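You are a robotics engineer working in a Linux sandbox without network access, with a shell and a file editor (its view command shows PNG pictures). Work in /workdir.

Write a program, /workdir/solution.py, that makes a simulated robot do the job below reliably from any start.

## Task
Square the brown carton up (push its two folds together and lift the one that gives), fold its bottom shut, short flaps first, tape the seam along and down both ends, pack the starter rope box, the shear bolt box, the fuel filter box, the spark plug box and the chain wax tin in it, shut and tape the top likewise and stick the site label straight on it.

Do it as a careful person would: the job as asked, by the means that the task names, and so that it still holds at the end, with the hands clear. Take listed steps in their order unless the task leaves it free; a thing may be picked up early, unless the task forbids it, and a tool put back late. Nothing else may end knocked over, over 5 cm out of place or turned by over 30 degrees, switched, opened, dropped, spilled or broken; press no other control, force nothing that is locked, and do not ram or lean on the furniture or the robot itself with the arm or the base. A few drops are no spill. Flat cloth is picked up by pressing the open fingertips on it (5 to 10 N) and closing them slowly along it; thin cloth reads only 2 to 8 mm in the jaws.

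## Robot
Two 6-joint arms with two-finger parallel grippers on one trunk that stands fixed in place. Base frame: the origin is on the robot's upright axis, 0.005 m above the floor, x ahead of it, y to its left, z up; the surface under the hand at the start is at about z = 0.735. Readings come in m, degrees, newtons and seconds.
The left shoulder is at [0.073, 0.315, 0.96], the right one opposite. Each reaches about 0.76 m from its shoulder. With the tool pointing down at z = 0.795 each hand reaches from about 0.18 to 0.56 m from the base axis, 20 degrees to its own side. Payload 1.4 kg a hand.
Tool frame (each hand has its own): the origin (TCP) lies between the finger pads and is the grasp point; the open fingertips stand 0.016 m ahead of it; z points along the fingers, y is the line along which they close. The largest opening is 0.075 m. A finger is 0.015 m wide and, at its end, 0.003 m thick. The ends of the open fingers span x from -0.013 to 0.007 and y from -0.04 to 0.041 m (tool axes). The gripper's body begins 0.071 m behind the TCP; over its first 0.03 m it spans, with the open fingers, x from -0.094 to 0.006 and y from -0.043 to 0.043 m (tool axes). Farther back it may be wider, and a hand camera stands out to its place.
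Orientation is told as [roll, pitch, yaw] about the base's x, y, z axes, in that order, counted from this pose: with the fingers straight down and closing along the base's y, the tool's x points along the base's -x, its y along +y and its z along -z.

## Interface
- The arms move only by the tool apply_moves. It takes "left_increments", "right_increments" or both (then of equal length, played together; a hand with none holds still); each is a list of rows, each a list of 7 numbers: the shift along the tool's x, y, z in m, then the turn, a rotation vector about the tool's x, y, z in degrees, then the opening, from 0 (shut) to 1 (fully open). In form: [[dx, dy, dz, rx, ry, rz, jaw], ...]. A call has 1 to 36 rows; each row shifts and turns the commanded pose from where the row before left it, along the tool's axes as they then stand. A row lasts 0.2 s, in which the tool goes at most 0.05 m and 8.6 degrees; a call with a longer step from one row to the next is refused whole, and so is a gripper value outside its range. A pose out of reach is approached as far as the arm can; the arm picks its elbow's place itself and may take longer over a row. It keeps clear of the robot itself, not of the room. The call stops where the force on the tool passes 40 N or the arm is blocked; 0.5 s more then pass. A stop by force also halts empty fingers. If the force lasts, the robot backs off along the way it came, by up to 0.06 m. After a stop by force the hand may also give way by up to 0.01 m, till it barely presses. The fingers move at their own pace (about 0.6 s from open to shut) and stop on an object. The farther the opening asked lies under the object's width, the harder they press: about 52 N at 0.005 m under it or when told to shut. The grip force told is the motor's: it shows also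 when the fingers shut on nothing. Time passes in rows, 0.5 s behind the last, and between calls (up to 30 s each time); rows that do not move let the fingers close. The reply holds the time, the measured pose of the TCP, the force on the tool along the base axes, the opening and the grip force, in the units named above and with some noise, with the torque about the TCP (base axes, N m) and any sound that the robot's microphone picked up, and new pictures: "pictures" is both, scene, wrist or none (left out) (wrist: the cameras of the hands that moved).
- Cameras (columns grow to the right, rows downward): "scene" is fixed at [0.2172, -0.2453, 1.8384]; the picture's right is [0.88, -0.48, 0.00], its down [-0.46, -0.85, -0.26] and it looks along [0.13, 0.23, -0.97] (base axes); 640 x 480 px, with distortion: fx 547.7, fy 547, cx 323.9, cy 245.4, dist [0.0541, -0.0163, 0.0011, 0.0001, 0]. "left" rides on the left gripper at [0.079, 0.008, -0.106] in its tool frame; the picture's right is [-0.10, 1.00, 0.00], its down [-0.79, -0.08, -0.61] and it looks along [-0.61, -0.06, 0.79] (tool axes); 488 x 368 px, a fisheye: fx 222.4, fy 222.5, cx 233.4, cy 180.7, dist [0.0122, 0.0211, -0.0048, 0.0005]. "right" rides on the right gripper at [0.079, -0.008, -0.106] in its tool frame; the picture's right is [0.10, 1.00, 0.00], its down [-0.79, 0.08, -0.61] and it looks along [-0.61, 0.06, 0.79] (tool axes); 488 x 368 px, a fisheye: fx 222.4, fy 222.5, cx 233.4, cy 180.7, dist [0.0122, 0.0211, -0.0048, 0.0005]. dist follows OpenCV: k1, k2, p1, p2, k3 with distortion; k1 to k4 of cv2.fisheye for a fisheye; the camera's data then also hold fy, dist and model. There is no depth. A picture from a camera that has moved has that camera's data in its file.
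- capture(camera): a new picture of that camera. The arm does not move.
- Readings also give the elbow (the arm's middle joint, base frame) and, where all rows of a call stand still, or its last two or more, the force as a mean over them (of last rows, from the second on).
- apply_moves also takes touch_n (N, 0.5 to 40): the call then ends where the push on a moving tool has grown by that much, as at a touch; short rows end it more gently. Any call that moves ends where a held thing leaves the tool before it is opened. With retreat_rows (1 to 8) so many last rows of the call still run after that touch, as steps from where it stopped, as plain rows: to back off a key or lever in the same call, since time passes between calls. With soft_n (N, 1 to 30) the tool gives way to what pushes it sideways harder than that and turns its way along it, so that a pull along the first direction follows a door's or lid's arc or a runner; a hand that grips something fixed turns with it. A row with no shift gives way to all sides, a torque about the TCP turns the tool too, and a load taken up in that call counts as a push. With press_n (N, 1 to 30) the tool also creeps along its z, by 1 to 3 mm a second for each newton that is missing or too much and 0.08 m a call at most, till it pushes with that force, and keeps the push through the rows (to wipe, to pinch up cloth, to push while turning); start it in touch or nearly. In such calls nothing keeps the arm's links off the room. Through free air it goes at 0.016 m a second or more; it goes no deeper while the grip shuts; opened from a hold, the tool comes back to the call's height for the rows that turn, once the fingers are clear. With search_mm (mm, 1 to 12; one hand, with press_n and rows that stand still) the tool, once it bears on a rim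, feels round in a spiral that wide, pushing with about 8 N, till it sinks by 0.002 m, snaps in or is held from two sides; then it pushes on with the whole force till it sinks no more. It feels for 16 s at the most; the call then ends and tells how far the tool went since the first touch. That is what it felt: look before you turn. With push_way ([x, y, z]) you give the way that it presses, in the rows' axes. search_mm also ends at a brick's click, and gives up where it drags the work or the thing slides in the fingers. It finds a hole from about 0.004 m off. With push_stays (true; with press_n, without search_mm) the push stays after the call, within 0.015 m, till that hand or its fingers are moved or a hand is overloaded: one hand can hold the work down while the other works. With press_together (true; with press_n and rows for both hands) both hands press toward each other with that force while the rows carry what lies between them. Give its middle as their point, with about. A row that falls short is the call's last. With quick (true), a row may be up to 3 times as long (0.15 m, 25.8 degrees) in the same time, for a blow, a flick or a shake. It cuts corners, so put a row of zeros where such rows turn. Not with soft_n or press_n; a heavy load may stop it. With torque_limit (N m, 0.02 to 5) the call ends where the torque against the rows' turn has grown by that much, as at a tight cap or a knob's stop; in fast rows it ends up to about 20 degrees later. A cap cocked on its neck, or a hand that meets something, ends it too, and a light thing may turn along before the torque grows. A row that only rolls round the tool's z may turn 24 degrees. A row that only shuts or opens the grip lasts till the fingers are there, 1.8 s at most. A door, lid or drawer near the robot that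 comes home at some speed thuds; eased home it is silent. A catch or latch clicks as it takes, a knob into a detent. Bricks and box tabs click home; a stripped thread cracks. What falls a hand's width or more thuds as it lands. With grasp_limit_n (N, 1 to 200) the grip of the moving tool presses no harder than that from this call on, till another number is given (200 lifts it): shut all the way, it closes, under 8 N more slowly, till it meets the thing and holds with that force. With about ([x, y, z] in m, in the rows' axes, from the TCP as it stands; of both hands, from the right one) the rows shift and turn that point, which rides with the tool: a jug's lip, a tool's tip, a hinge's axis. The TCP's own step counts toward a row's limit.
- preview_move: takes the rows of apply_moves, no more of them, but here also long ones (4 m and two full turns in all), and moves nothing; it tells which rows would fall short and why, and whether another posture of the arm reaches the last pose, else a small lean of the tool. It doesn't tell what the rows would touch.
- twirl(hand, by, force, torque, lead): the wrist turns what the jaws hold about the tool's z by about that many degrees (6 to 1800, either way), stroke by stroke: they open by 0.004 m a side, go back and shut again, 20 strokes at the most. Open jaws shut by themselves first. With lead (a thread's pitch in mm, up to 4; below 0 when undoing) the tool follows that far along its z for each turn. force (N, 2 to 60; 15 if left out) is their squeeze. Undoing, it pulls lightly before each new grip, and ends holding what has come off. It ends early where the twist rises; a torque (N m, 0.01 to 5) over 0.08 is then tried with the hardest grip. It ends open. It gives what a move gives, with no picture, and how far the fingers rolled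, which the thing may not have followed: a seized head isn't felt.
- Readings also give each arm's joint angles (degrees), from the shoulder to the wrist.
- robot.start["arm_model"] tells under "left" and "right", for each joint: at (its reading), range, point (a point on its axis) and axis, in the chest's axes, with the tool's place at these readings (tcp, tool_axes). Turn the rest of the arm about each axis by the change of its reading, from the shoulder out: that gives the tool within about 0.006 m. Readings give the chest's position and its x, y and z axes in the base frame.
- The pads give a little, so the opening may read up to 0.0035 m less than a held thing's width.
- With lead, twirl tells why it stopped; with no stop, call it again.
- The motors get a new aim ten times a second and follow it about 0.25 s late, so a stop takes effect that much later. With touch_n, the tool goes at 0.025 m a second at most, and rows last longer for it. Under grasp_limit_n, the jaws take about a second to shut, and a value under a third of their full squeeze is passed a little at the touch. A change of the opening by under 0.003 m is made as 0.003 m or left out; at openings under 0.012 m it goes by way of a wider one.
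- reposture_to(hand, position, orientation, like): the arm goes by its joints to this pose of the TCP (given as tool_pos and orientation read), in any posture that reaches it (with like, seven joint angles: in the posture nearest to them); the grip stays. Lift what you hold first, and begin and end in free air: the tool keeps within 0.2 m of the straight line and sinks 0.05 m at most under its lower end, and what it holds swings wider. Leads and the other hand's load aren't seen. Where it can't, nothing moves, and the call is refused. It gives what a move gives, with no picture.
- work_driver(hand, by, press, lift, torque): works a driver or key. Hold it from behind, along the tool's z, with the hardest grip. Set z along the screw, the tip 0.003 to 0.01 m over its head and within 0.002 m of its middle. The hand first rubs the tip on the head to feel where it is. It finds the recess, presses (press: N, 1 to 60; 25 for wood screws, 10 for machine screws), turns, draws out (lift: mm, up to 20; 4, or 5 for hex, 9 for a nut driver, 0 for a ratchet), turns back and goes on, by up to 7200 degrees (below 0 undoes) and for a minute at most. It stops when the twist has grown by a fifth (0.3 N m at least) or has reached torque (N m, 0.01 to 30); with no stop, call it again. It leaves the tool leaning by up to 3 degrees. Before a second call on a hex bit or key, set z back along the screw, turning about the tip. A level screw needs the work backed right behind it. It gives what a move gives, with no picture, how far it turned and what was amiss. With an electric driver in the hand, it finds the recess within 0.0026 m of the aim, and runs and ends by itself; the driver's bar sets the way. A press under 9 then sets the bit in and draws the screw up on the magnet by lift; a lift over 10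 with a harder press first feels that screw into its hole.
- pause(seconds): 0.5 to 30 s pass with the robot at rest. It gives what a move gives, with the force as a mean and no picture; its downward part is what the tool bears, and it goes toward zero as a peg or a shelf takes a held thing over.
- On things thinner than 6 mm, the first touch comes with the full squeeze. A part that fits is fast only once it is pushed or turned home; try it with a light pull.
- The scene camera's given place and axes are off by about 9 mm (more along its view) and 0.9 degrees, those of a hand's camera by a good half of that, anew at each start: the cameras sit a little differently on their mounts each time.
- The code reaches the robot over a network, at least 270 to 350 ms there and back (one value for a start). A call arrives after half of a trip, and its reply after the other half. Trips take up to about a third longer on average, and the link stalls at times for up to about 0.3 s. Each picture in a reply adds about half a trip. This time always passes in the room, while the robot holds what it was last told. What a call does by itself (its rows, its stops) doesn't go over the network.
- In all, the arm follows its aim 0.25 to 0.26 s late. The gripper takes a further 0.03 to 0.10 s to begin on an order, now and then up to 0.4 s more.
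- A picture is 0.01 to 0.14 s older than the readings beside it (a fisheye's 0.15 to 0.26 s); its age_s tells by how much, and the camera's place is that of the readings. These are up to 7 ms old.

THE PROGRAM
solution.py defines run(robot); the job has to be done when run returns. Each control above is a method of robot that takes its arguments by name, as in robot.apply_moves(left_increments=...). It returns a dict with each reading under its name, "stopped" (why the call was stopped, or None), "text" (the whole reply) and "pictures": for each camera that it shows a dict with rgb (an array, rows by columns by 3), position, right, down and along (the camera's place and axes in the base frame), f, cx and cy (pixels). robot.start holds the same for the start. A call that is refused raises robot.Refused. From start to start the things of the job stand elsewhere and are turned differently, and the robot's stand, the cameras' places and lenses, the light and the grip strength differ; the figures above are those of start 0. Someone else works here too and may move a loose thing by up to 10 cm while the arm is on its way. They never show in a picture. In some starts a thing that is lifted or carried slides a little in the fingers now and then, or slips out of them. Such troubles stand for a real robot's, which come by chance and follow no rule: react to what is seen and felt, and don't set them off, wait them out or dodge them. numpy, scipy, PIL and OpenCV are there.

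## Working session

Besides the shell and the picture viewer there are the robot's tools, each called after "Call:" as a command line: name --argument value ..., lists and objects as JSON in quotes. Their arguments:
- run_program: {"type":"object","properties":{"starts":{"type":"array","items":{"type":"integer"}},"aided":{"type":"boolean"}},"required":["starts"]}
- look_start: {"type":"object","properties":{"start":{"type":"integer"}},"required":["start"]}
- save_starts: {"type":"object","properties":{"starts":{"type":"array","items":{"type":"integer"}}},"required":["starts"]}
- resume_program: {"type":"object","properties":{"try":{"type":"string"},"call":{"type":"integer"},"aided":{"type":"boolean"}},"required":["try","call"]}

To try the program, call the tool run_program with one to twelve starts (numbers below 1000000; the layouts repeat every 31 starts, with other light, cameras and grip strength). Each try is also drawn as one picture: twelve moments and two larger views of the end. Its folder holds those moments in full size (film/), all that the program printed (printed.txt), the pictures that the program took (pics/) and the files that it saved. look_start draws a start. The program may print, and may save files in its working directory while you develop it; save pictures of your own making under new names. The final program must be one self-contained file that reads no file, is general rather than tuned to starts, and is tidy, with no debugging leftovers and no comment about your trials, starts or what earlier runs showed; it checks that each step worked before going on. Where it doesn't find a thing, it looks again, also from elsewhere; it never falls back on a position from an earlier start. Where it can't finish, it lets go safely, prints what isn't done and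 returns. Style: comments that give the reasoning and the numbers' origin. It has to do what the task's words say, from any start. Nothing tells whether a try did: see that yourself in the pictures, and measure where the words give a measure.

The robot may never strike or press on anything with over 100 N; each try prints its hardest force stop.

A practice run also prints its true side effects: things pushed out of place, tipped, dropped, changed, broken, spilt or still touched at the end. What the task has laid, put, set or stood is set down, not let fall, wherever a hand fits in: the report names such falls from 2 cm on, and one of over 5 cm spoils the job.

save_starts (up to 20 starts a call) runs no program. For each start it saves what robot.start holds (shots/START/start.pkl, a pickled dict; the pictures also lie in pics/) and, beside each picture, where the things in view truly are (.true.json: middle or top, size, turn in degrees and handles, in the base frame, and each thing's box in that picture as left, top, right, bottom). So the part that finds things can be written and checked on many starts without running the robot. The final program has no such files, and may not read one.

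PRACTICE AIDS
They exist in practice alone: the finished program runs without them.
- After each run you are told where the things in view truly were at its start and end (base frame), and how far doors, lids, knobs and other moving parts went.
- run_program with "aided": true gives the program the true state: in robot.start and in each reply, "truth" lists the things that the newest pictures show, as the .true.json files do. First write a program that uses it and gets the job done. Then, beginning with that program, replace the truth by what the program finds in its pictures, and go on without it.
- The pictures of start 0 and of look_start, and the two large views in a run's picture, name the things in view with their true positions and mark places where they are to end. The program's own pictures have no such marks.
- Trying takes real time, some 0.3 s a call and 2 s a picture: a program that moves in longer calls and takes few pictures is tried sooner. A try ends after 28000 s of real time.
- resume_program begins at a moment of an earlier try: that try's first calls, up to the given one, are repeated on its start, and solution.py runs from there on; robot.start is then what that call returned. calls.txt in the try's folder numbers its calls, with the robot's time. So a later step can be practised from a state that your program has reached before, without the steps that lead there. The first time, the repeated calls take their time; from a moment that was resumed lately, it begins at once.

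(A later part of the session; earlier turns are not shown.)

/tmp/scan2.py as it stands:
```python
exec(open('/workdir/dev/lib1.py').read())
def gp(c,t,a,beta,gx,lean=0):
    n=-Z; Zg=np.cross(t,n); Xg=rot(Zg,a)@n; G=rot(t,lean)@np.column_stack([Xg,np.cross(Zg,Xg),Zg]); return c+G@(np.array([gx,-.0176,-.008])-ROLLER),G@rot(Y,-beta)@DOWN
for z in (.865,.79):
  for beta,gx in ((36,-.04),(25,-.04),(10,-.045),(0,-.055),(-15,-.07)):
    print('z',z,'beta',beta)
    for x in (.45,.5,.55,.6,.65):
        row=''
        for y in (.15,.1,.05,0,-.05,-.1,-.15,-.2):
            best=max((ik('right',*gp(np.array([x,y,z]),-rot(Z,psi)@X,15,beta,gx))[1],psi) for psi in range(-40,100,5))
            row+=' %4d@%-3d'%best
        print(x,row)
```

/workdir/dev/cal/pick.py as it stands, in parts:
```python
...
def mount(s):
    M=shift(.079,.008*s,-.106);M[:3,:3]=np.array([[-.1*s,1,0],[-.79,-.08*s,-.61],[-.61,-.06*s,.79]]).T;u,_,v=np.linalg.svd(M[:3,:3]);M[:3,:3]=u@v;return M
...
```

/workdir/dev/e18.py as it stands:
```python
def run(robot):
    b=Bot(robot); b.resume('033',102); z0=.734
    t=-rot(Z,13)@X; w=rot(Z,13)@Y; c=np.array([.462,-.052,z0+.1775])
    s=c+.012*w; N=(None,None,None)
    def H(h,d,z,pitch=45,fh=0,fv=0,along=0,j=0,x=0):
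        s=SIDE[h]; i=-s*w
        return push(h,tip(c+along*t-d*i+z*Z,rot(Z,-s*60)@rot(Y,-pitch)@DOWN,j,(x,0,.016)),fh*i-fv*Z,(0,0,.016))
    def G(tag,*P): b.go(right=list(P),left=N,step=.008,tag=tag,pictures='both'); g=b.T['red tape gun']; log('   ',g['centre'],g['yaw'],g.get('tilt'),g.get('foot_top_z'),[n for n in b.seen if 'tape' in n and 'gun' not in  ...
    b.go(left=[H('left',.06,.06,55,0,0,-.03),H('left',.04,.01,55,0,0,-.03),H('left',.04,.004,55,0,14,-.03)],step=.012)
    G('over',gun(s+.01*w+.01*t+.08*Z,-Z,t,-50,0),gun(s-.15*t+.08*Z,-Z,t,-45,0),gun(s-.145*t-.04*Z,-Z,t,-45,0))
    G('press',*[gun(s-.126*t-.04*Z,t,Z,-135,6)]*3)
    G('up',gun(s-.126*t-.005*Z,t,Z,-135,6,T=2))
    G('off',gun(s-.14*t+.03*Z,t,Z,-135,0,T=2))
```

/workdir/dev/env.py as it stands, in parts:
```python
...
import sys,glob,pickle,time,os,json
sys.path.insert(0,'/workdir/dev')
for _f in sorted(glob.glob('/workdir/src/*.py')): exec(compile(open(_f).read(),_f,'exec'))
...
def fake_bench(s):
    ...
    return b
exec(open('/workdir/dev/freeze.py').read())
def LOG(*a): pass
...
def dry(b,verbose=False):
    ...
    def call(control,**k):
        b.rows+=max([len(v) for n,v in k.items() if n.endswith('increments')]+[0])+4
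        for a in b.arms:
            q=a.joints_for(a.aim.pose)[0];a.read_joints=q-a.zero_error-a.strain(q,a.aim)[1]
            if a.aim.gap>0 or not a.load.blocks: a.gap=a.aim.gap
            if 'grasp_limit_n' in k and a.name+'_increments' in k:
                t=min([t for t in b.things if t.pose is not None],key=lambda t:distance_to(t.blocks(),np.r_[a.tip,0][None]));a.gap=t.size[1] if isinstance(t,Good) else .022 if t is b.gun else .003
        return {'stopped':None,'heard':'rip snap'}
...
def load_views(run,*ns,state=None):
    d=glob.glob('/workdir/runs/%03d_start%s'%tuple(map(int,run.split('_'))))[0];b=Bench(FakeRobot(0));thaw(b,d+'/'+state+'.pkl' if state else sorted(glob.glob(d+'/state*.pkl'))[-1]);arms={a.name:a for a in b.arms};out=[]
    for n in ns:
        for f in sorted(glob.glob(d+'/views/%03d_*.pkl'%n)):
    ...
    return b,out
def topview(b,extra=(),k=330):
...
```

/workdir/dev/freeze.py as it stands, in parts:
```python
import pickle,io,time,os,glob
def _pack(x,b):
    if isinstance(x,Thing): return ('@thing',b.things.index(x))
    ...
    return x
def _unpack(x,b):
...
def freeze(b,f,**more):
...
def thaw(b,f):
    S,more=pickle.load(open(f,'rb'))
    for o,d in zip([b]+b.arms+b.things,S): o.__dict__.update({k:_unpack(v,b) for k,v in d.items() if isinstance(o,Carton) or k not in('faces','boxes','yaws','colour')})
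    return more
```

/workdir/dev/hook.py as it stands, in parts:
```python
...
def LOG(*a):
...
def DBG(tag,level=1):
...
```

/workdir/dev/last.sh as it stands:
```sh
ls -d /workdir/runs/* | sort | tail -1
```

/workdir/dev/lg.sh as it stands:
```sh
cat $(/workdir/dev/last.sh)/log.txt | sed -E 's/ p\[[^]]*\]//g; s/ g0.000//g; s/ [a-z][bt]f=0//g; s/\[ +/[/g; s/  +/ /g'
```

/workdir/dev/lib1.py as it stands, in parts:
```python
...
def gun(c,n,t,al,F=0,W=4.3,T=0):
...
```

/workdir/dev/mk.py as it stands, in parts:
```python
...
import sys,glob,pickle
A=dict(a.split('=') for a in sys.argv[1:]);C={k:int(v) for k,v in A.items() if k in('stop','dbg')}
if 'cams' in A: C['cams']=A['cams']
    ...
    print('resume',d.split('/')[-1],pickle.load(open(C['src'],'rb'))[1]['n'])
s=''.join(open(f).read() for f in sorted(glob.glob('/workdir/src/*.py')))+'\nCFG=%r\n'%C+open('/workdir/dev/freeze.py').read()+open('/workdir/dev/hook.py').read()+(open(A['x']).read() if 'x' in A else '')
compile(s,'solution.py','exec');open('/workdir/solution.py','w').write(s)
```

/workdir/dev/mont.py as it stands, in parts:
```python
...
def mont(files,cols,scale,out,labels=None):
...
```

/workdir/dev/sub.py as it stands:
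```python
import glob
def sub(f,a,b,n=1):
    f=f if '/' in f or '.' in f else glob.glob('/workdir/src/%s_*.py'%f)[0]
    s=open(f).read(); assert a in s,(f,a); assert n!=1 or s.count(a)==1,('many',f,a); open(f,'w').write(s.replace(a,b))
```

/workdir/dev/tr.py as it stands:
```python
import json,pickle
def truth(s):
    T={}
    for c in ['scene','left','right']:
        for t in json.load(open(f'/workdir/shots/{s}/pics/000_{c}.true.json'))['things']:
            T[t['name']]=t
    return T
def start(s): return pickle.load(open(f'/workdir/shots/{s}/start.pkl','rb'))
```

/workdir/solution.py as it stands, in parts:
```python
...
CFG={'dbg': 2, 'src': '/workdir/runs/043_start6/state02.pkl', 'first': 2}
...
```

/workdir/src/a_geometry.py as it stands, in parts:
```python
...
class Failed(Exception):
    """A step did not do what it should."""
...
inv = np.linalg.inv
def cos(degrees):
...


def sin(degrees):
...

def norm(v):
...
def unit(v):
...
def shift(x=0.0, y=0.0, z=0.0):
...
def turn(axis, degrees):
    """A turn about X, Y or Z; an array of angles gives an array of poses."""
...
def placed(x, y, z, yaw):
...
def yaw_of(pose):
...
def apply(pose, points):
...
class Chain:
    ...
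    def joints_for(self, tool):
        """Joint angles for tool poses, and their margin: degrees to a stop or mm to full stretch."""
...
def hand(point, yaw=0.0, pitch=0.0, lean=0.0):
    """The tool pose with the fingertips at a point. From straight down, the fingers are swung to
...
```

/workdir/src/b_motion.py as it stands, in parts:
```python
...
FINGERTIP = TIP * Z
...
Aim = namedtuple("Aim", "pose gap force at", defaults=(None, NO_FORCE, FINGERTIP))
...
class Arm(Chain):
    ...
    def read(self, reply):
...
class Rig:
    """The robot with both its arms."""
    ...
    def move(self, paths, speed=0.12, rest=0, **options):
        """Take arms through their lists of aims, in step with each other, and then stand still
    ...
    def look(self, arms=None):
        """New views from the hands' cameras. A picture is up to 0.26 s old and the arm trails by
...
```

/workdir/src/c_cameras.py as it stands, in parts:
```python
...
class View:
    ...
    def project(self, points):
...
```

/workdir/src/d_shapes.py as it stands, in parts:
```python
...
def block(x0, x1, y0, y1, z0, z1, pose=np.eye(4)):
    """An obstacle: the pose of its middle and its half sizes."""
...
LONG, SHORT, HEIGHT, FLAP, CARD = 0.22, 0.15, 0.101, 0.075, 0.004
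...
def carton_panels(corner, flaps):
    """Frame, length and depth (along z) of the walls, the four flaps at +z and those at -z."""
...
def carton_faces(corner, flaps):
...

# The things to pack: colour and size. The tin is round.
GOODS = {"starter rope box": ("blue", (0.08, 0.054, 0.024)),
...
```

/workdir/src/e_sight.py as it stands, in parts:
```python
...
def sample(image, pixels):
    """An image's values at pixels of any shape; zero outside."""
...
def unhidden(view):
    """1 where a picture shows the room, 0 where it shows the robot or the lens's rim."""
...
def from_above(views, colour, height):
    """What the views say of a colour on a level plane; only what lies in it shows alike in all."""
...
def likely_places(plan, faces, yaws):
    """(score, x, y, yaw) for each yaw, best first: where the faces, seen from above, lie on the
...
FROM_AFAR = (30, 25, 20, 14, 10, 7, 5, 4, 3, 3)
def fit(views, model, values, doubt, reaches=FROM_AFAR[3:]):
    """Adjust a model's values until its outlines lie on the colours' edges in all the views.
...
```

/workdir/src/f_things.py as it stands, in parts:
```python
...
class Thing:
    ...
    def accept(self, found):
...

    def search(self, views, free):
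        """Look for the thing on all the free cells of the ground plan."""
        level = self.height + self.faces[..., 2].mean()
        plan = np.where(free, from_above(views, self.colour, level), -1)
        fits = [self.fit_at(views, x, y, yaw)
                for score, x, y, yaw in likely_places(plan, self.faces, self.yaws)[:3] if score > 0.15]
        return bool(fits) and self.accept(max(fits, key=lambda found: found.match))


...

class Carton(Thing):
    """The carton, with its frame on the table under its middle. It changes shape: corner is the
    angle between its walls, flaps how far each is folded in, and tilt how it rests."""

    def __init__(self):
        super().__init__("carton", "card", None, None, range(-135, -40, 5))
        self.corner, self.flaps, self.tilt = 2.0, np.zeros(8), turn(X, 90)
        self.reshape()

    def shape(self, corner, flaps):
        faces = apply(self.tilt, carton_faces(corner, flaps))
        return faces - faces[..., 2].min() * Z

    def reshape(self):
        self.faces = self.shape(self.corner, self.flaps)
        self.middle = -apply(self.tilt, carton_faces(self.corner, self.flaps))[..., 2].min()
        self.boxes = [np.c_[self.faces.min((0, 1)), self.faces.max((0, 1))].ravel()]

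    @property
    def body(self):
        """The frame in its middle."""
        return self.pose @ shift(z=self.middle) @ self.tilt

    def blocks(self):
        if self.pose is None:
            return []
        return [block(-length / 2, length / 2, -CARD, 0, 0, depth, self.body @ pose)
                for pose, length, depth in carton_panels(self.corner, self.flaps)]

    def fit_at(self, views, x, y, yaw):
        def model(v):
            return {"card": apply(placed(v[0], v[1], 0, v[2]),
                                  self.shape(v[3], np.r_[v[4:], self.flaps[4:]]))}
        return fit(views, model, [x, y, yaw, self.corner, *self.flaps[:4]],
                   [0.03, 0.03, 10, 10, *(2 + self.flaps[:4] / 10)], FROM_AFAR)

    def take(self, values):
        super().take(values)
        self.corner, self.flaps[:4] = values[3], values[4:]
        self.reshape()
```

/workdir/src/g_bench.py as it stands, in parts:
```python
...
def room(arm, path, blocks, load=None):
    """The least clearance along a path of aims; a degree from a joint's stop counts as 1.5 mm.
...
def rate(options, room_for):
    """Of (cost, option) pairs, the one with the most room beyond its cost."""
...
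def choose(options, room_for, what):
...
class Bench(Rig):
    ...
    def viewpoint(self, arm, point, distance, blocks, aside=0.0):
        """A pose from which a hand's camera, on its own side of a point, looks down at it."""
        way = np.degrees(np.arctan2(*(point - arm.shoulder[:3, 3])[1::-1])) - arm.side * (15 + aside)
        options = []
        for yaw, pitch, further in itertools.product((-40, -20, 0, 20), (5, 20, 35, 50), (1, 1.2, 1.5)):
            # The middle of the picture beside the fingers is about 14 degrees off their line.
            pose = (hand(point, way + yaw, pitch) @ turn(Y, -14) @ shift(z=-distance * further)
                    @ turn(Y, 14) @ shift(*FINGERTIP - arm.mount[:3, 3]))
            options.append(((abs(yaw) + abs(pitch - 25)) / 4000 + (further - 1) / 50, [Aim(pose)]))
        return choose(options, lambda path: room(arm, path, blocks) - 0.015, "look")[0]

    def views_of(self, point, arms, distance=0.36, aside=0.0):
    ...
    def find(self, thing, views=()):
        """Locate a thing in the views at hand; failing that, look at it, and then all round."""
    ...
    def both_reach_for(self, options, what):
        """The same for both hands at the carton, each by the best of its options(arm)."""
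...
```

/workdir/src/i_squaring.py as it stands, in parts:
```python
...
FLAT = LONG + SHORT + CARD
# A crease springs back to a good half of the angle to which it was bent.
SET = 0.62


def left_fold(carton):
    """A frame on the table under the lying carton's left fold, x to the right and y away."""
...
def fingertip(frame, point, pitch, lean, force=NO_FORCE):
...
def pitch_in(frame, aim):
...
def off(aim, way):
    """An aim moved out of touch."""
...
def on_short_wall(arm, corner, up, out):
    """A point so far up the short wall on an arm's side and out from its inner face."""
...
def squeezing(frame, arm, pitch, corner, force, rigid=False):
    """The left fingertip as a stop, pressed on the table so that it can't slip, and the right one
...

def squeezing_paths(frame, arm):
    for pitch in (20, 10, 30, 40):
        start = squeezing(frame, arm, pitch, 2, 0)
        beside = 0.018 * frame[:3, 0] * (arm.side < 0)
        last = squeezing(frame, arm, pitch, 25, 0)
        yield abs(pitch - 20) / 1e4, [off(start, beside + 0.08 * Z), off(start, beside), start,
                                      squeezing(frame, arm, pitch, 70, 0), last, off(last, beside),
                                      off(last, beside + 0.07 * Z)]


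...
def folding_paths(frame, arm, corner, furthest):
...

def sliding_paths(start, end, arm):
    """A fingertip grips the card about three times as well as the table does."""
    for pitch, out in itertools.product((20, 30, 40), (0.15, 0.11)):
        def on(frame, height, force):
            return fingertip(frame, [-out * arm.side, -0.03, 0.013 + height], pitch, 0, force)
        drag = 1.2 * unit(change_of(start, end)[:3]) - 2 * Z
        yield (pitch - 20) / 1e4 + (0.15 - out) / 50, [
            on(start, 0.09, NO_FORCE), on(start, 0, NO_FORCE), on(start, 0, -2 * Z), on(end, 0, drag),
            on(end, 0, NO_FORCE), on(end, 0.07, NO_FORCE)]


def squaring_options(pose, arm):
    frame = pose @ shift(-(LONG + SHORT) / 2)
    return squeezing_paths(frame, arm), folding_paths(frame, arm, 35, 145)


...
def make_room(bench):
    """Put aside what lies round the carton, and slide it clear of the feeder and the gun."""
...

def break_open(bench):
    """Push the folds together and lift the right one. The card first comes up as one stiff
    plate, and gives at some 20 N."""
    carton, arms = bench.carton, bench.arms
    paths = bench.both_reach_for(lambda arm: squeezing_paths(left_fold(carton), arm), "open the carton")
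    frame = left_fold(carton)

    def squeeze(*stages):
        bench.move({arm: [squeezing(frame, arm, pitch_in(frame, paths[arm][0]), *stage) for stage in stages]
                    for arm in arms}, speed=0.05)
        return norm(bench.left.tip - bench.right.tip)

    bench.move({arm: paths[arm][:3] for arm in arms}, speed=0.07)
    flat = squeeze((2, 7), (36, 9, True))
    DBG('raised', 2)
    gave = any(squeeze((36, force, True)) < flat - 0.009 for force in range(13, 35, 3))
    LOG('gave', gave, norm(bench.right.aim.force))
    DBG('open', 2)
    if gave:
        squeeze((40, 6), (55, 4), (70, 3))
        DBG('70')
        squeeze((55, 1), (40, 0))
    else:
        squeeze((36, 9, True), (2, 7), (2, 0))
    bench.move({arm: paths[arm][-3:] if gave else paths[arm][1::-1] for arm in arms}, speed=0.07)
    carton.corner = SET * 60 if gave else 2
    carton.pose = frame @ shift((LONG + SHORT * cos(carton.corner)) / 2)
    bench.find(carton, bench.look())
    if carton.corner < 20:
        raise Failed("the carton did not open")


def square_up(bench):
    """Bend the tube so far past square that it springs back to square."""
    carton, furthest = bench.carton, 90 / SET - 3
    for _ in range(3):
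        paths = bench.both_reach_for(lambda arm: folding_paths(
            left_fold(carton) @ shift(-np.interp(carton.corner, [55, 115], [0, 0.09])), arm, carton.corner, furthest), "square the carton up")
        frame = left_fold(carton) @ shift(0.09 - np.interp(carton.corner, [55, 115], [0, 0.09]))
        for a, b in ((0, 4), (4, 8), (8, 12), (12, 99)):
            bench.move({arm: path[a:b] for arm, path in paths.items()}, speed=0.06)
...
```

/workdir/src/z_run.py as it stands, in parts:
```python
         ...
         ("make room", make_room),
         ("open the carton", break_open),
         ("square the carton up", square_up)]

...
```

```bash
cd /workdir && cat > /tmp/p1.py <<'E'
import sys;sys.path.insert(0,'/workdir/dev')
from sub import sub
s=open('src/i_squaring.py').read()
a=s.index('def squeezing_paths');b=s.index('def sliding_paths')
s=s[:a]+'''def squeezing_paths(frame, arm, corner):
    for pitch in (20, 10, 30, 40):
        start, last = (squeezing(frame, arm, pitch, angle, 0) for angle in (corner, 42))
        beside = 0.018 * frame[:3, 0] * (arm.side < 0)
        yield abs(pitch - 20) / 1e4, [
            off(start, beside + 0.08 * Z), off(start, beside), start,
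            squeezing(frame, arm, pitch, 100, 0),
            last, off(last, beside), off(last, beside + 0.07 * Z)]


def shearing(frame, arm, pitch, corner, force):
    """The left fingertip low on its wall, bearing down while that is a ramp, and the right fingers
    over the top edge of theirs."""
    push = force * unit(np.array([LONG + SHORT * cos(corner), 0, SHORT * sin(corner)]))
    if arm.side > 0:
        return fingertip(frame, on_short_wall(arm, corner, 0.018, 0.007), pitch,
                         np.interp(corner, [70, 120], [-42, -60]),
                         push[0] * (X - max(cos(corner), 0) * Z))
    tip = (on_short_wall(arm, corner, SHORT + 0.002, CARD)
           + apply(turn(Y, min(-10, 100 - corner)), [0.0055, 0, -0.016]))
    return fingertip(frame, tip, pitch, np.interp(corner, [60, 115], [-10, -20]), -push)


def shearing_paths(frame, arm, corner, slide):
    """Over to FURTHEST and back. The tube is slid to the right as it goes over, so that all of it
    stays above where it lay."""
    for first, last in itertools.product((20, 10, 30, 40), (20, 35, 45, 55)):
        def at(angle, force):
            there = frame @ shift(slide * np.interp(angle, [65, 120], [force == 0, 1]))
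            return shearing(there, arm, np.interp(angle, [45, 130], [first, last]), angle, force)
        beside = -0.014 * arm.side * frame[:3, 0]
        start, end = at(corner, 0.1), at(80, 0)
        yield (abs(first - 20) + abs(last - 20)) / 1e4, [
            off(start, beside + 0.07 * Z), off(start, beside), start,
            *(at(angle, 3) for angle in np.linspace(corner, FURTHEST, 9)),
            *(at(angle, 0) for angle in (130, 110, 95)),
            end, off(end, 2 * beside), off(end, 3 * beside + 0.05 * Z)]


'''+s[b:]
s=s.replace('''# A crease springs back to a good half of the angle to which it was bent.
SET = 0.62
''','''# A crease springs back to about 0.6 of the angle to which it was bent: from this one, to square.
FURTHEST = 146
SLIDE = 0.09
''')
s=s.replace('return squeezing_paths(frame, arm), folding_paths(frame, arm, 35, 145)','return squeezing_paths(frame, arm, 2), shearing_paths(frame, arm, 45, SLIDE)')
a=s.index('def break_open')
s=s[:a]+'''def break_open(bench):
    """Push the folds together and lift the right one. The card first comes up as one stiff
    plate, and gives at some 20 N."""
    carton, arms = bench.carton, bench.arms
    paths = bench.both_reach_for(lambda arm: squeezing_paths(left_fold(carton), arm, carton.corner),
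                                 "open the carton")
    frame = left_fold(carton)

    def squeeze(*stages):
        bench.move({arm: [squeezing(frame, arm, pitch_in(frame, paths[arm][0]), *stage)
                          for stage in stages] for arm in arms}, speed=0.05)
        return norm(bench.left.tip - bench.right.tip)

    bench.move({arm: paths[arm][:3] for arm in arms}, speed=0.07)
    flat = squeeze((carton.corner, 7), (36, 9, True))
    gave = carton.corner > 12 or any(squeeze((36, force, True)) < flat - 0.009
                                     for force in range(13, 35, 3))
    LOG('gave', gave, norm(bench.right.aim.force))
    if gave:
        squeeze((40, 6), (55, 4), (70, 3), (85, 3), (100, 3))
        DBG('open')
        squeeze((85, 1), (70, 0), (55, 0))
    else:
        squeeze((36, 9, True), (2, 7), (2, 0))
    bench.move({arm: paths[arm][-3:] if gave else paths[arm][1::-1] for arm in arms}, speed=0.07)
    expect_tube(bench, frame, 45 if gave else 2)
    if carton.corner < 30:
        raise Failed("the carton did not open")


def expect_tube(bench, frame, corner):
    bench.carton.corner, bench.carton.pose = corner, frame @ shift((LONG + SHORT * cos(corner)) / 2)
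    bench.find(bench.carton, bench.look())


def square_up(bench):
    """Open the tube, and bend it so far past square that it springs back to square."""
    carton = bench.carton
    if carton.corner < 30:
        break_open(bench)
    slide = SLIDE * (carton.corner < 60)
    bench.move(bench.both_reach_for(
        lambda arm: shearing_paths(left_fold(carton), arm, carton.corner, slide),
        "square the carton up"), speed=0.06)
    expect_tube(bench, left_fold(carton) @ shift(slide), 86)
    if carton.corner < 76:
        raise Failed("the carton does not stay square")
'''
open('src/i_squaring.py','w').write(s)

# carton: shape as properties, search over corners
s=open('src/f_things.py').read()
a=s.index('class Carton')
s=s[:a]+'''class Carton(Thing):
    """The carton, with its frame on the table under its middle. It changes shape: corner is the
    angle between its walls, flaps how far each is folded in, and tilt how it rests."""

    name, colour, yaws, height, pose = "carton", "card", range(-135, -40, 5), 0.0, None

    def __init__(self):
        self.corner, self.flaps, self.tilt = 2.0, np.zeros(8), turn(X, 90)

    def shape(self, corner, flaps):
        faces = apply(self.tilt, carton_faces(corner, flaps))
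        return faces - faces[..., 2].min() * Z

    @property
    def faces(self):
        return self.shape(self.corner, self.flaps)

    @property
    def boxes(self):
        return [np.c_[self.faces.min((0, 1)), self.faces.max((0, 1))].ravel()]

    @property
    def body(self):
        """The frame in its middle."""
        return resting(self.pose, self.tilt, carton_faces(self.corner, self.flaps))

    def blocks(self):
        if self.pose is None:
            return []
        return [block(-length / 2, length / 2, -CARD, 0, 0, depth, self.body @ pose)
                for pose, length, depth in carton_panels(self.corner, self.flaps)]

    def fit_at(self, views, x, y, yaw):
        def model(v):
            return {"card": apply(placed(v[0], v[1], 0, v[2]),
                                  self.shape(v[3], np.r_[v[4:], self.flaps[4:]]))}
        return fit(views, model, [x, y, yaw, self.corner, *self.flaps[:4]],
                   [0.03, 0.03, 10, 10, *(2 + self.flaps[:4] / 10)], FROM_AFAR)

    def take(self, values):
        super().take(values)
        self.corner, self.flaps[:4] = values[3], values[4:]
        self.yaws = values[2] + np.arange(-80, 81, 8)

    def fits_on(self, views, free):
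        """Until it is tipped up, it may have opened by any angle."""
        believed, fits = self.corner, []
        opening = self.pose is not None and np.allclose(self.tilt, turn(X, 90))
        for self.corner in (2, 25, 55, 85) if opening else [believed]:
            fits += super().fits_on(views, free)
            fits += [self.fit_at(views, *self.pose[:2, 3], yaw_of(self.pose))] if opening else []
        self.corner = believed
        return fits
'''
s=s.replace('''    def search(self, views, free):
        """Look for the thing on all the free cells of the ground plan."""
        level = self.height + self.faces[..., 2].mean()
        plan = np.where(free, from_above(views, self.colour, level), -1)
        fits = [self.fit_at(views, x, y, yaw)
                for score, x, y, yaw in likely_places(plan, self.faces, self.yaws)[:3] if score > 0.15]
        return bool(fits) and self.accept(max(fits, key=lambda found: found.match))
''','''    def fits_on(self, views, free):
        level = self.height + self.faces[..., 2].mean()
        plan = np.where(free, from_above(views, self.colour, level), -1)
        return [self.fit_at(views, x, y, yaw)
                for score, x, y, yaw in likely_places(plan, self.faces, self.yaws)[:3] if score > 0.15]

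    def search(self, views, free):
        """Look for the thing on all the free cells of the ground plan."""
        fits = self.fits_on(views, free)
        return bool(fits) and self.accept(max(fits, key=lambda found: found.match))
''')
open('src/f_things.py','w').write(s)
sub('d','''# The things to pack: colour''','''def resting(pose, tilt, faces):
    """The frame of a tilted shape that rests on the table at a pose."""
    return pose @ shift(z=-apply(tilt, faces)[..., 2].min()) @ tilt


# The things to pack: colour''')
sub('g','''            # The middle of the picture beside the fingers is about 14 degrees off their line.
            pose = (hand(point, way + yaw, pitch) @ turn(Y, -14) @ shift(z=-distance * further)
                    @ turn(Y, 14) @ shift(*FINGERTIP - arm.mount[:3, 3]))
            options.append(((abs(yaw) + abs(pitch - 25)) / 4000 + (further - 1) / 50, [Aim(pose)]))
        return choose(options, lambda path: room(arm, path, blocks) - 0.015, "look")[0]
''','''            # The middle of what the fingers leave of the picture is 20 degrees off their line.
            pose = (hand(point, way + yaw, pitch) @ turn(Y, -20) @ shift(z=-distance * further)
                    @ turn(Y, 20) @ shift(*FINGERTIP - arm.mount[:3, 3]))
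            options.append(((abs(yaw) + abs(pitch - 25)) / 4000 + abs(further - 1) / 50, Aim(pose)))
        return rate(options, lambda aim: room(arm, [aim], blocks) - 0.015).option or arm.aim
''')
sub('g','itertools.product((-40, -20, 0, 20), (5, 20, 35, 50), (1, 1.2, 1.5))','''itertools.product(range(-40, 41, 20), (-10, 5, 20, 35, 50),
                                                     (1, 0.8, 1.2, 1.5))''')
sub('z','''         ("open the carton", break_open),
''','')
sub('dev/hook.py','''_vinit=''','''_move=Rig.move
def _mv(s,paths,speed=.12,rest=0,**k):
    n=CFG.get('split',0);L=max(map(len,paths.values()))
    if not n or speed>.2 or L<=n: return _move(s,paths,speed,rest,**k)
    h=''
    for i in range(0,L,n):
        r=_move(s,{a:p[i:i+n] or p[-1:] for a,p in paths.items()},speed,rest*(i+n>=L),**k);h+=r['heard'];DBG('%d/%d'%(min(i+n,L),L))
    return dict(r,heard=h)
Rig.move=_mv
_vinit=''')
sub('dev/mk.py',"in('stop','dbg')","in('stop','dbg','split')")
sub('dev/freeze.py',"if isinstance(o,Carton) or k not in('faces','boxes','yaws','colour')","if k not in('faces','boxes','colour','middle') and (isinstance(o,Carton) or k!='yaws')")
E
python3 /tmp/p1.py && cat > /tmp/t1.py <<'E'
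exec(open('/workdir/dev/env.py').read())
for s in (6,20,2,14,24,29):
    b=dry(fake_bench(s));t=time.time()
    try: make_room(b);square_up(b);print(s,'ok',b.rows,b.carton.pose[:2,3],round(time.time()-t))
    except Failed as e: print(s,e)
E
python3 /tmp/t1.py; python3 dev/mk.py from=43_6:2 split=3
```

```text
6 the carton did not open
20 the carton did not open
2 the carton did not open
14 the carton did not open
24 the carton did not open
29 the carton did not open
resume 043_start6 38
```

```bash
cd /workdir && python3 - <<'E'
import sys;sys.path.insert(0,'/workdir/dev')
from sub import sub
sub('dev/env.py',"q=a.joints_for(a.aim.pose)[0];a.read","q=a.joints_for(shift(*.02*unit(a.aim.force)*(norm(a.aim.force)>18))@a.aim.pose)[0];a.read")
E
python3 /tmp/t1.py
```

```text
6 ok 383 [ 0.334 -0.223] 2
20 ok 322 [ 0.35 -0.11] 4
2 ok 332 [0.456 0.091] 4
14 ok 462 [0.437 0.121] 5
24 there is no room to square the carton up
29 ok 277 [ 0.369 -0.184] 1
```

Call:
resume_program --try "043_start6" --call 38 --aided true

```text
start 6: the program ran to its end; ended at 175 s after 33 calls; force stops 0; side effects: none; picture: runs/046_start6/film.png
truly, at the start (base frame, m): brown carton middle [0.339, -0.128, 0.748], turned -89.0 degrees; starter rope box middle [0.447, 0.28, 0.758], turned 78.0 degrees; brown carton inside top [0.294, -0.128, 0.825], turned -89.0 degrees; shear bolt box middle [0.419, 0.166, 0.761], turned -9.0 degrees; fuel filter box middle [0.389, 0.079, 0.765], turned -55.0 degrees; spark plug box middle [0.301, 0.1, 0.759], turned -90.0 degrees; chain wax tin middle [0.166, -0.647, 0.764], turned -74.0 degrees; site label middle [0.542, -0.002, 0.821], turned -105.0 degrees; brown carton back wall middle [0.341, -0.277, 0.757],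 turned to 178.0 degrees (shut 90.0, open 0.0); brown carton back top flap middle [0.429, -0.276, 0.757], turned to 0.0 degrees (shut 90.0, open 0.0); brown carton back bottom flap middle [0.252, -0.278, 0.757], turned to 0.0 degrees (shut 90.0, open 0.0); brown carton front top flap middle [0.428, -0.127, 0.748], turned to 0.0 degrees (shut 90.0, open 0.0); brown carton left wall middle [0.339, -0.092, 0.754], turned to 2.0 degrees (shut 90.0, open 0.0); brown carton front bottom flap middle [0.25, -0.129, 0.748], turned to 0.0 degrees (shut 90.0, open 0.0); brown carton left top flap middle [0.423, -0.092, 0.754], turned to 0.0 degrees (shut 90.0, open 0.0); brown carton left bottom flap middle [0.254, -0.093, 0.754], turned to 0.0 degrees (shut 90.0, open 0.0)
truly, at the end (base frame, m): brown carton middle [0.344, -0.206, 0.748], turned -94.0 degrees; starter rope box middle [0.447, 0.28, 0.758], turned 78.0 degrees; shear bolt box middle [0.419, 0.166, 0.761], turned -9.0 degrees; fuel filter box middle [0.41, 0.371, 0.765], turned 12.0 degrees; spark plug box middle [0.531, 0.137, 0.759], turned -18.0 degrees; chain wax tin middle [0.166, -0.647, 0.764], turned -74.0 degrees; site label middle [0.542, -0.002, 0.821], turned -105.0 degrees; brown carton left wall middle [0.352, -0.102, 0.825], turned to 84.7 degrees (shut 90.0, open 0.0); brown carton left bottom flap middle [0.268, -0.095, 0.825], turned to -1.2 degrees (shut 90.0, open 0.0); brown carton left top flap middle [0.437, -0.108, 0.825], turned to -0.1 degrees (shut 90.0, open 0.0); brown carton right wall middle [0.335, -0.325, 0.824], turned to 84.7 degrees (shut 90.0, open 0.0); brown carton right top flap middle [0.42, -0.331, 0.824], turned to -0.1 degrees (shut 90.0, open 0.0); brown carton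 right bottom flap middle [0.251, -0.318, 0.824], turned to -0.1 degrees (shut 90.0, open 0.0); brown carton back wall middle [0.343, -0.22, 0.901], turned to 95.3 degrees (shut 90.0, open 0.0); brown carton front bottom flap middle [0.256, -0.2, 0.749], turned to 1.1 degrees (shut 90.0, open 0.0); brown carton back top flap middle [0.432, -0.227, 0.901], turned to -0.1 degrees (shut 90.0, open 0.0)
truly, parts that move: brown carton back wall turns from 90 (shut) to 0 (open) degrees: 178 at the start, 45 to 178 on the way, 95.3 at the end; brown carton back top flap turns from 90 (shut) to 0 (open) degrees: 0 at the start, -0.1 to 0 on the way, -0.1 at the end; brown carton back bottom flap turns from 90 (shut) to 0 (open) degrees: 0 at the start, 0 to 0 on the way, -0 at the end; brown carton front top flap turns from 90 (shut) to 0 (open) degrees: 0 at the start, 0 to 1.2 on the way, 1.2 at the end; brown carton left wall turns from 90 (shut) to 0 (open) degrees: 2 at the start, 2 to 135 on the way, 84.7 at the end; brown carton front bottom flap turns from 90 (shut) to 0 (open) degrees: 0 at the start, 0 to 1.1 on the way, 1.1 at the end; brown carton left top flap turns from 90 (shut) to 0 (open) degrees: 0 at the start, -0.1 to 0 on the way, -0.1 at the end; brown carton left bottom flap turns from 90 (shut) to 0 (open) degrees: 0 at the start, -1.3 to 0 on the way, -1.2 at the end
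```

```bash
cd /workdir && dev/lg.sh
```

```text
== 2 square the carton up #38 t=0
 fit #40 carton [0.331 -0.202] [-89 2 1 0 2 0] m0.95 1011 d[-2 1 0] bw=178 lw=2 rw=2 in=[0.294, -0.128, 0.825] -89.0
gave True 28
 > 3/5 #50 t=131 |l e[-2 3 -2] 1d F[-1 1 1] g0 |r e[-2 3 -1] 1d F[-1 -2 -1] g0 bw=111 fbf=1 lbf=-1 lw=68 rw=68
 > 5/5 #52 t=135 |l e[-2 3 -2] 1d F[-1 1 0] g0 |r e[-1 5 -3] 1d F[-1 -4 -1] g0 bw=78 fbf=1 lbf=-1 lw=101 rw=101
 > open #53 t=137 |l e[-2 3 -2] 1d F[0 1 0] g0 |r e[-1 5 -3] 1d F[-2 -2 -1] g0 bw=78 fbf=1 lbf=-1 lw=101 rw=101
 fit #56 carton [0.336 -0.171] [-92 45 0 0 3 1] m0.84 1189 d[4 9 -3] bw=135 fbf=1 lbf=-1 lw=45 rw=45 in=[0.302, -0.118, 0.825] -92.0
 fit #58 carton [0.338 -0.17 ] [-92 44 0 -1 3 0] m0.91 1073 d[3 0 0] bw=135 lbf=-1 lw=45 rw=45 in=[0.302, -0.118, 0.825] -92.0
 > 3/18 #60 t=152 |l e[1 0 0] 0d F[-2 1 1] g0 |r e[-4 0 -2] 1d F[0 -2 1] g0 bw=135 fbf=1 lbf=-1 lw=45 rw=45 in=[0.302, -0.118, 0.825] -92.0
 > 6/18 #62 t=156 |l e[4 -3 6] 1d F[-1 4 1] g0 |r e[0 4 -1] 1d F[0 -2 1] g0 bw=108 fbf=1 ftf=1 lbf=-1 lw=71 rw=71
 > 9/18 #64 t=159 |l e[3 1 0] 0d F[-1 3 2] g0 |r e[-2 5 -4] 2d F[-2 -3 -1] g0 bw=68 lbf=-1 lw=111 rw=111
 > 12/18 #66 t=163 |l e[9 10 -7] 4d F[2 6 1] g0 |r e[-6 -27 17] 7d F[-3 -7 11] g0 bw=45 fbf=1 lbf=-1 lw=135 rw=135 in=[0.299, -0.212, 0.828] -96.0
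 > 15/18 #68 t=168 |l e[0 0 0] 0d F[-1 1 -1] g0 |r e[-1 0 -1] 0d F[2 1 0] g0 bw=85 fbf=1 lbf=-1 lw=95 rw=95
 > 18/18 #70 t=173 |l e[-2 1 -3] 0d F[2 -1 -2] g0 |r e[0 0 0] 0d F[1 0 -2] g0 bw=95 fbf=1 lbf=-1 lw=84 rw=84
 fit #71 carton [0.337 -0.213] [-94 84 -1 -1 3 1] m0.84 1188 d[0 -1 -3] bw=95 fbf=1 lbf=-1 lw=84 rw=84
== END #71 t=174
```

```bash
cd /workdir && python3 - <<'E'
import sys;sys.path.insert(0,'/workdir/dev')
from sub import sub
sub('i','FURTHEST = 146','FURTHEST = 136')
sub('i','pitch, -min(corner / 4, 10), -force','pitch, -20, -force')
sub('i','(130, 110, 95)','(120, 105, 92)')
sub('i','''    against its fold, as high as that is with the corner so far open; or, with the carton still
    rigid, at the same height further out."""''','''    against its fold, as high as that is with the corner so far open; or, with the carton still
    rigid, at the same height further out. Both lean to the left: so they bear on the long walls'
    outer edges, where the push has the longest lever to open the tube."""''')
E
python3 /tmp/t1.py
cat > /tmp/t2.py <<'E'
exec(open('/workdir/dev/env.py').read())
ims=[]
for s in (6,20,2,14,24,29):
    b=fake_bench(s);ims.append(topview(b));print(s,b.table[:2,3],yaw_of(b.table).round(),'carton in table',(inv(b.table)@b.carton.pose)[:2,3],'gun',(inv(b.table)@b.gun.pose)[:2,3],'label',(inv(b.table)@b.label.pose)[:2,3],'leaf',(inv(b.table)@b.leaflet.pose)[:2,3],yaw_of(inv(b.table)@b.leaflet.pose).round())
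mont(ims,3,1,'/workdir/v/a.png',[str(s) for s in (6,20,2,14,24,29)])
print(list(truth(6).keys()))
E
python3 /tmp/t2.py
```

```text
6 ok 381 [ 0.334 -0.223] 2
20 ok 321 [ 0.35 -0.11] 3
2 ok 331 [0.407 0.082] 3
14 ok 459 [0.447 0.103] 5
24 there is no room to square the carton up
29 ok 279 [ 0.369 -0.184] 1
6 [ 0.517 -0.266] -15.0 carton in table [-0.193  0.014] gun [-0.146 -0.305] label [-0.051  0.26 ] leaf [0.129 0.004] -1.0
20 [ 0.567 -0.094] -1.0 carton in table [-0.167 -0.   ] gun [-0.143 -0.292] label [-0.062  0.29 ] leaf [0.087 0.001] -0.0
2 [0.661 0.168] 11.0 carton in table [-0.166  0.001] gun [-0.144 -0.291] label [-0.06   0.291] leaf [ 0.089 -0.001] 0.0
14 [0.656 0.199] 14.0 carton in table [-0.185  0.004] gun [-0.112 -0.265] label [-0.047  0.319] leaf [0.114 0.121] -9.0
24 [0.705 0.035] 11.0 carton in table [-0.165  0.002] gun [-0.143 -0.29 ] label [-0.059  0.292] leaf [0.09  0.001] -0.0
29 [ 0.53  -0.201] -11.0 carton in table [-0.166  0.004] gun [-0.077 -0.318] label [-0.069  0.346] leaf [0.079 0.112] -10.0
['brown carton', 'starter rope box', 'brown carton inside', 'shear bolt box', 'fuel filter box', 'spark plug box', 'chain wax tin', 'site label', 'brown carton back wall', 'brown carton back top flap', 'brown carton back bottom flap', 'brown carton front top flap', 'brown carton left wall', 'brown carton front bottom flap', 'brown carton left top flap', 'brown carton left bottom flap']
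```

View /workdir/v/a.png

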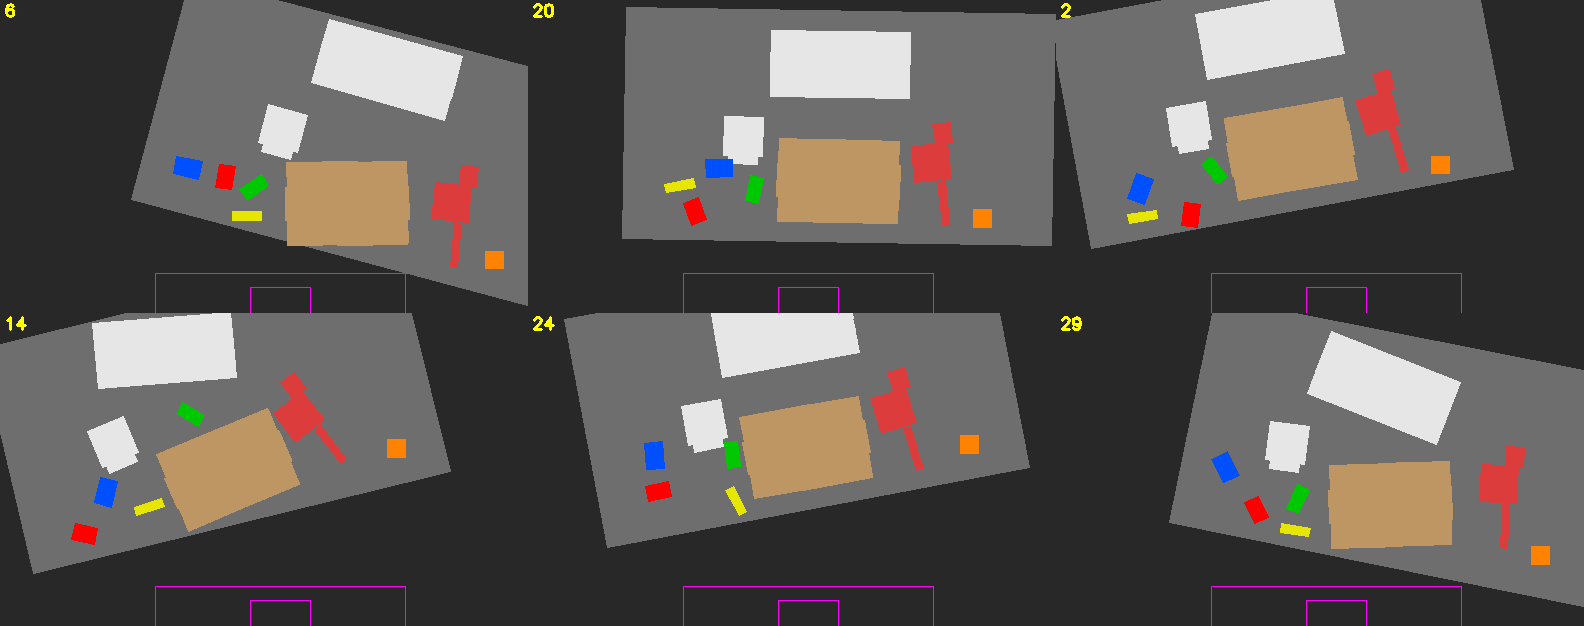

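```bash
cd /workdir && cat dev/e19.py dev/e20.py; grep -n "def T\b\|def gun\|def T(" -A8 dev/lib1.py dev/e18.py | cut -c1-220 | head -40; cat /tmp/scan3.py 2>/dev/null | head -20; ls runs/037*/pics | tail -30 | tr '\n' ' '
```

```text
def run(robot):
    b=Bot(robot); b.resume('034',108); z0=.734
    t=-rot(Z,12)@X; w=rot(Z,12)@Y; c=np.array([.456,-.054,z0+.1775])
    s=c+.008*w; N=(None,None,None); tg=-rot(Z,16)@X
    def H(h,d,z,pitch=45,fh=0,fv=0,along=0,j=0,x=0):
        s=SIDE[h]; i=-s*w
        return push(h,tip(c+along*t-d*i+z*Z,rot(Z,-s*65)@rot(Y,-pitch)@DOWN,j,(x,0,.016)),fh*i-fv*Z,(0,0,.016))
    def G(tag,*P): b.go(right=list(P),left=N,step=.008,tag=tag,pictures='both'); g=b.T['red tape gun']; log('   ',g['centre'],g['yaw'],g.get('tilt'),g.get('foot_top_z'),[n for n in b.seen if 'tape' in n and 'gun' not in n])
    G('press',gun(s-.135*t+.075*Z-.012*w,-Z,tg,-45,0),gun(s-.098*t+.072*Z-.014*w,-Z,tg,-45,0),gun(s-.098*t+.04*Z-.005*w,-Z,tg,-45,5),gun(s-.098*t+.016*Z,-Z,tg,-45,10),gun(s-.098*t+.016*Z,-Z,tg,-45,17))
    b.go(left=[H('left',.04,.02,55,0,0,-.03),H('left',.08,.08,55,0,0,-.03),camat('left',c+.28*w+.18*Z+.06*t,c,Z,25)],step=.015,pictures='both')
    G('pull',gun(s-.0*t+.016*Z+.002*w,-Z,tg,-45,17,T=3))
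    G('pull',gun(s+.095*t+.016*Z+.004*w,-Z,tg,-55,17,T=3))
def run(robot):
    b=Bot(robot); b.resume('035',111); z0=.734
    t=-rot(Z,12)@X; w=rot(Z,12)@Y; c=np.array([.456,-.054,z0+.1775])
    s=c+.012*w; N=(None,None,None); tg=-rot(Z,15)@X
    def H(h,d,z,pitch=45,fh=0,fv=0,along=0,j=0,x=0):
        s=SIDE[h]; i=-s*w
        return push(h,tip(c+along*t-d*i+z*Z,rot(Z,-s*70)@rot(Y,-pitch)@DOWN,j,(x,0,.016)),fh*i-fv*Z,(0,0,.016))
    def G(tag,*P): b.go(right=list(P),left=N,step=.006,turn=3,tag=tag,pictures='both'); g=b.T['red tape gun']; log('   ',g['centre'],g['yaw'],g.get('tilt'),g.get('foot_top_z'),[n for n in b.seen if 'tape' in n and 'gun' not in n])
    G('pull',gun(s+.03*t+.016*Z,-Z,tg,-55,12,T=3))
    b.go(left=[H('left',.06,.07,40,0,0,-.05),H('left',.03,.02,40,0,0,-.05),H('left',.03,.004,40,0,12,-.05)],step=.015)
    G('pull',gun(s+.105*t+.016*Z,-Z,tg,-60,7,T=3))
    G('corner',*[gun(s+.114*t+.012*(cs(a)*Z+sn(a)*t),-cs(a)*Z-sn(a)*tg,cs(a)*tg-sn(a)*Z,-60+a,5,T=2) for a in (30,60,90)],gun(s+.126*t-.05*Z,-tg,-Z,30,5,T=2))
    for al in (45,58,70): G('tilt%d'%al,gun(s+.126*t-.05*Z,-tg,-Z,al,5,T=2))
    G('away',gun(s+.17*t-.05*Z,-tg,-Z,70,0,T=2))
dev/lib1.py:94:def gun(c,n,t,al,F=0,W=4.3,T=0):
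dev/lib1.py-95-    Zg=np.cross(t,n); Xg=rot(Zg,-al)@n; G=np.column_stack([Xg,np.cross(Zg,Xg),Zg]); pose=(c+G@(GP-ROLLER),G@RG,0)
dev/lib1.py-96-    return push('right',pose,F*n+T*t,RG.T@(ROLLER-GP),W*Z,RG.T@(COM-GP))
dev/lib1.py-97-def camat(h,pos,target,up,low=0):
dev/lib1.py-98-    s=SIDE[h]; a=unit([-.61,-.06*s,.79]); C=frame(a,[-.79,-.08*s,-.61])@rot(Y,-low); R=frame(np.array(target)-pos,up)@C.T
dev/lib1.py-99-    return (np.array(pos)-R@[.079,.008*s,-.106],R,1)
dev/lib1.py-100-def jpath(h,a,b):
dev/lib1.py-101-    qa,qb=ik(h,*a[:2])[0],ik(h,*b[:2])[0]; n=int(abs(qb-qa).max()/5)+1
dev/lib1.py-102-    return [(*fk(h,qa+(qb-qa)*k/n)[:2],b[2]) for k in range(n+1)]
exec(open('/tmp/scan2.py').read().split('for z in')[0])
PH=[(-.145,-.05,[15]),(-.145,-.05,[22]),(-.13,.0,[25,35,45]),(-.12,.075,[30,40,50,60,70,80]),(0,.016,[40,50,60,70,80]),(.126,.016,[45,55,65,75,85]),(.126,-.05,[45,55,65,75,85]),(.126,-.05,[33])]
for beta in (33,20):
 for z in (.9115,.84):
    print('z',z,'beta',beta)
    for x,y in ((.35,.05),(.35,-.1),(.45,.1),(.45,0),(.45,-.1),(.45,-.2),(.52,.05),(.52,-.1)):
        c=np.array([x,y,z]); t0=-rot(Z,10)@X; row=''
        for s,dz,A in PH:
            ok=[psi for psi in range(-60,100,4) if max(ik('right',*gp(c+s*t0+dz*Z,-rot(Z,psi)@X,a,beta,-.042))[1] for a in A)>3]
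            row+=' [%3d,%3d]'%(min(ok or [99]),max(ok or [-99]))
        print('%.2f %5.2f'%(x,y),row)
173_left.json 173_left.png 173_right.json 173_right.png 173_scene.json 173_scene.png 176_left.json 176_left.png 176_scene.json 176_scene.png 177_left.json 177_left.png 177_scene.json 177_scene.png 
```

```bash
cd /workdir && sed -n 90,94p dev/lib1.py; cat > /tmp/t3.py <<'E'
exec(open('/workdir/dev/env.py').read())
b,vs=load_views('43_6',*range(1,19))
# close-up of the gun, from above, in the gun's frame
ims=[]
g=np.dstack(np.meshgrid(np.arange(-.17,.17,.0005),np.arange(.08,-.08,-.0005)))
best=sorted(vs,key=lambda v:norm(v.pose[:3,3]-b.gun.pose[:3,3]))
for v in best:
    P=apply(b.gun.pose,np.dstack([g,0*g[...,0]+.02]));uv=v.project(P)
    if sample(unhidden(v),uv).mean()>.97: ims.append(sample(v.rgb,uv)[...,::-1])
ims=ims[:1]+[cv2.resize(cv2.imread(glob.glob('runs/037*/pics/'+f)[0]),(427,320)) for f in ('173_left.png','173_right.png')]
cv2.imwrite('v/a.png',np.hstack(ims))
E
python3 /tmp/t3.py
```

```text
            for h in W: s.cmd[h]=(*s.pose(h),s.cmd[h][2])
        return s.last
def tip(p,R,j,off=(0,0,.016)): return (np.asarray(p)-R@off,R,j)
ROLLER=np.array([.142,-.051,0]); GP=np.array([-.05,-.0176,0]); BETA=36; RG=rot(Y,-BETA)@DOWN; COM=np.array([.015,-.005,0])
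def gun(c,n,t,al,F=0,W=4.3,T=0):
```

View /workdir/v/a.png

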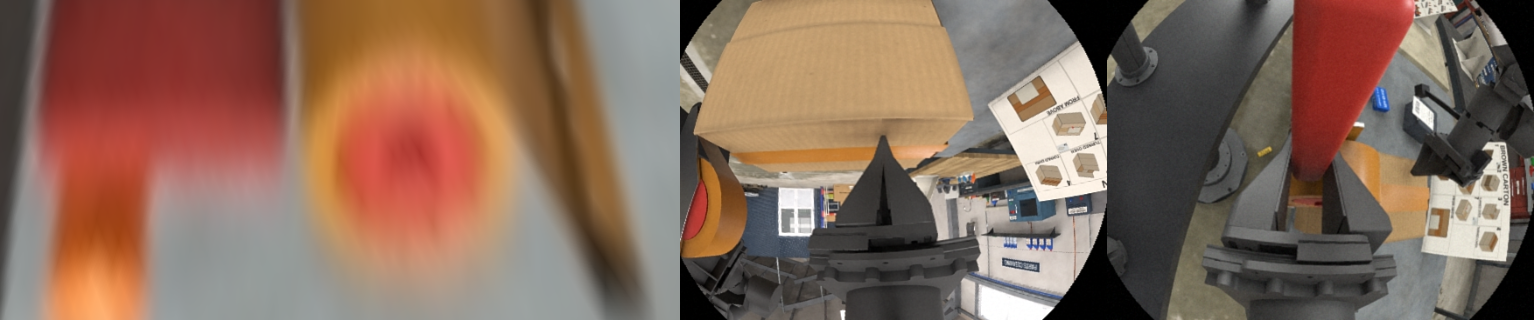

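```bash
cd /workdir && cat > /tmp/t3.py <<'E'
exec(open('/workdir/dev/env.py').read())
g=np.dstack(np.meshgrid(np.arange(-.17,.17,.0005),np.arange(.08,-.08,-.0005)));C=[]
for r in('43_6','43_20'):
  b,vs=load_views(r,*range(1,19))
  for v in vs:
    P=apply(b.gun.pose,np.dstack([g,0*g[...,0]+.02]));uv=v.project(P);d=v.pose[:3,3]-apply(b.gun.pose,[.1,-.03,0])
    if sample(unhidden(v),uv)[:,300:].mean()>.9: C.append((d[2]/norm(d),sample(v.rgb,uv)[...,::-1]))
C.sort(key=lambda c:-c[0]);print([round(c[0],2) for c in C])
cv2.imwrite('v/a.png',np.hstack([c[1] for c in C[:2]]))
E
python3 /tmp/t3.py; ls runs/03[0-8]*/ -d; ls v | head -50 | tr '\n' ' '
```

```text
[np.float64(0.76), np.float64(0.75), np.float64(0.67), np.float64(0.37), np.float64(0.34), np.float64(0.3), np.float64(0.29)]
runs/030_start27/
runs/031_start27/
runs/032_start27/
runs/033_start27/
runs/034_start27/
runs/035_start27/
runs/036_start27/
runs/037_start27/
runs/038_start27/
a.png b.png lay0.png lay1.png m1.png m2.png sign.png 
```

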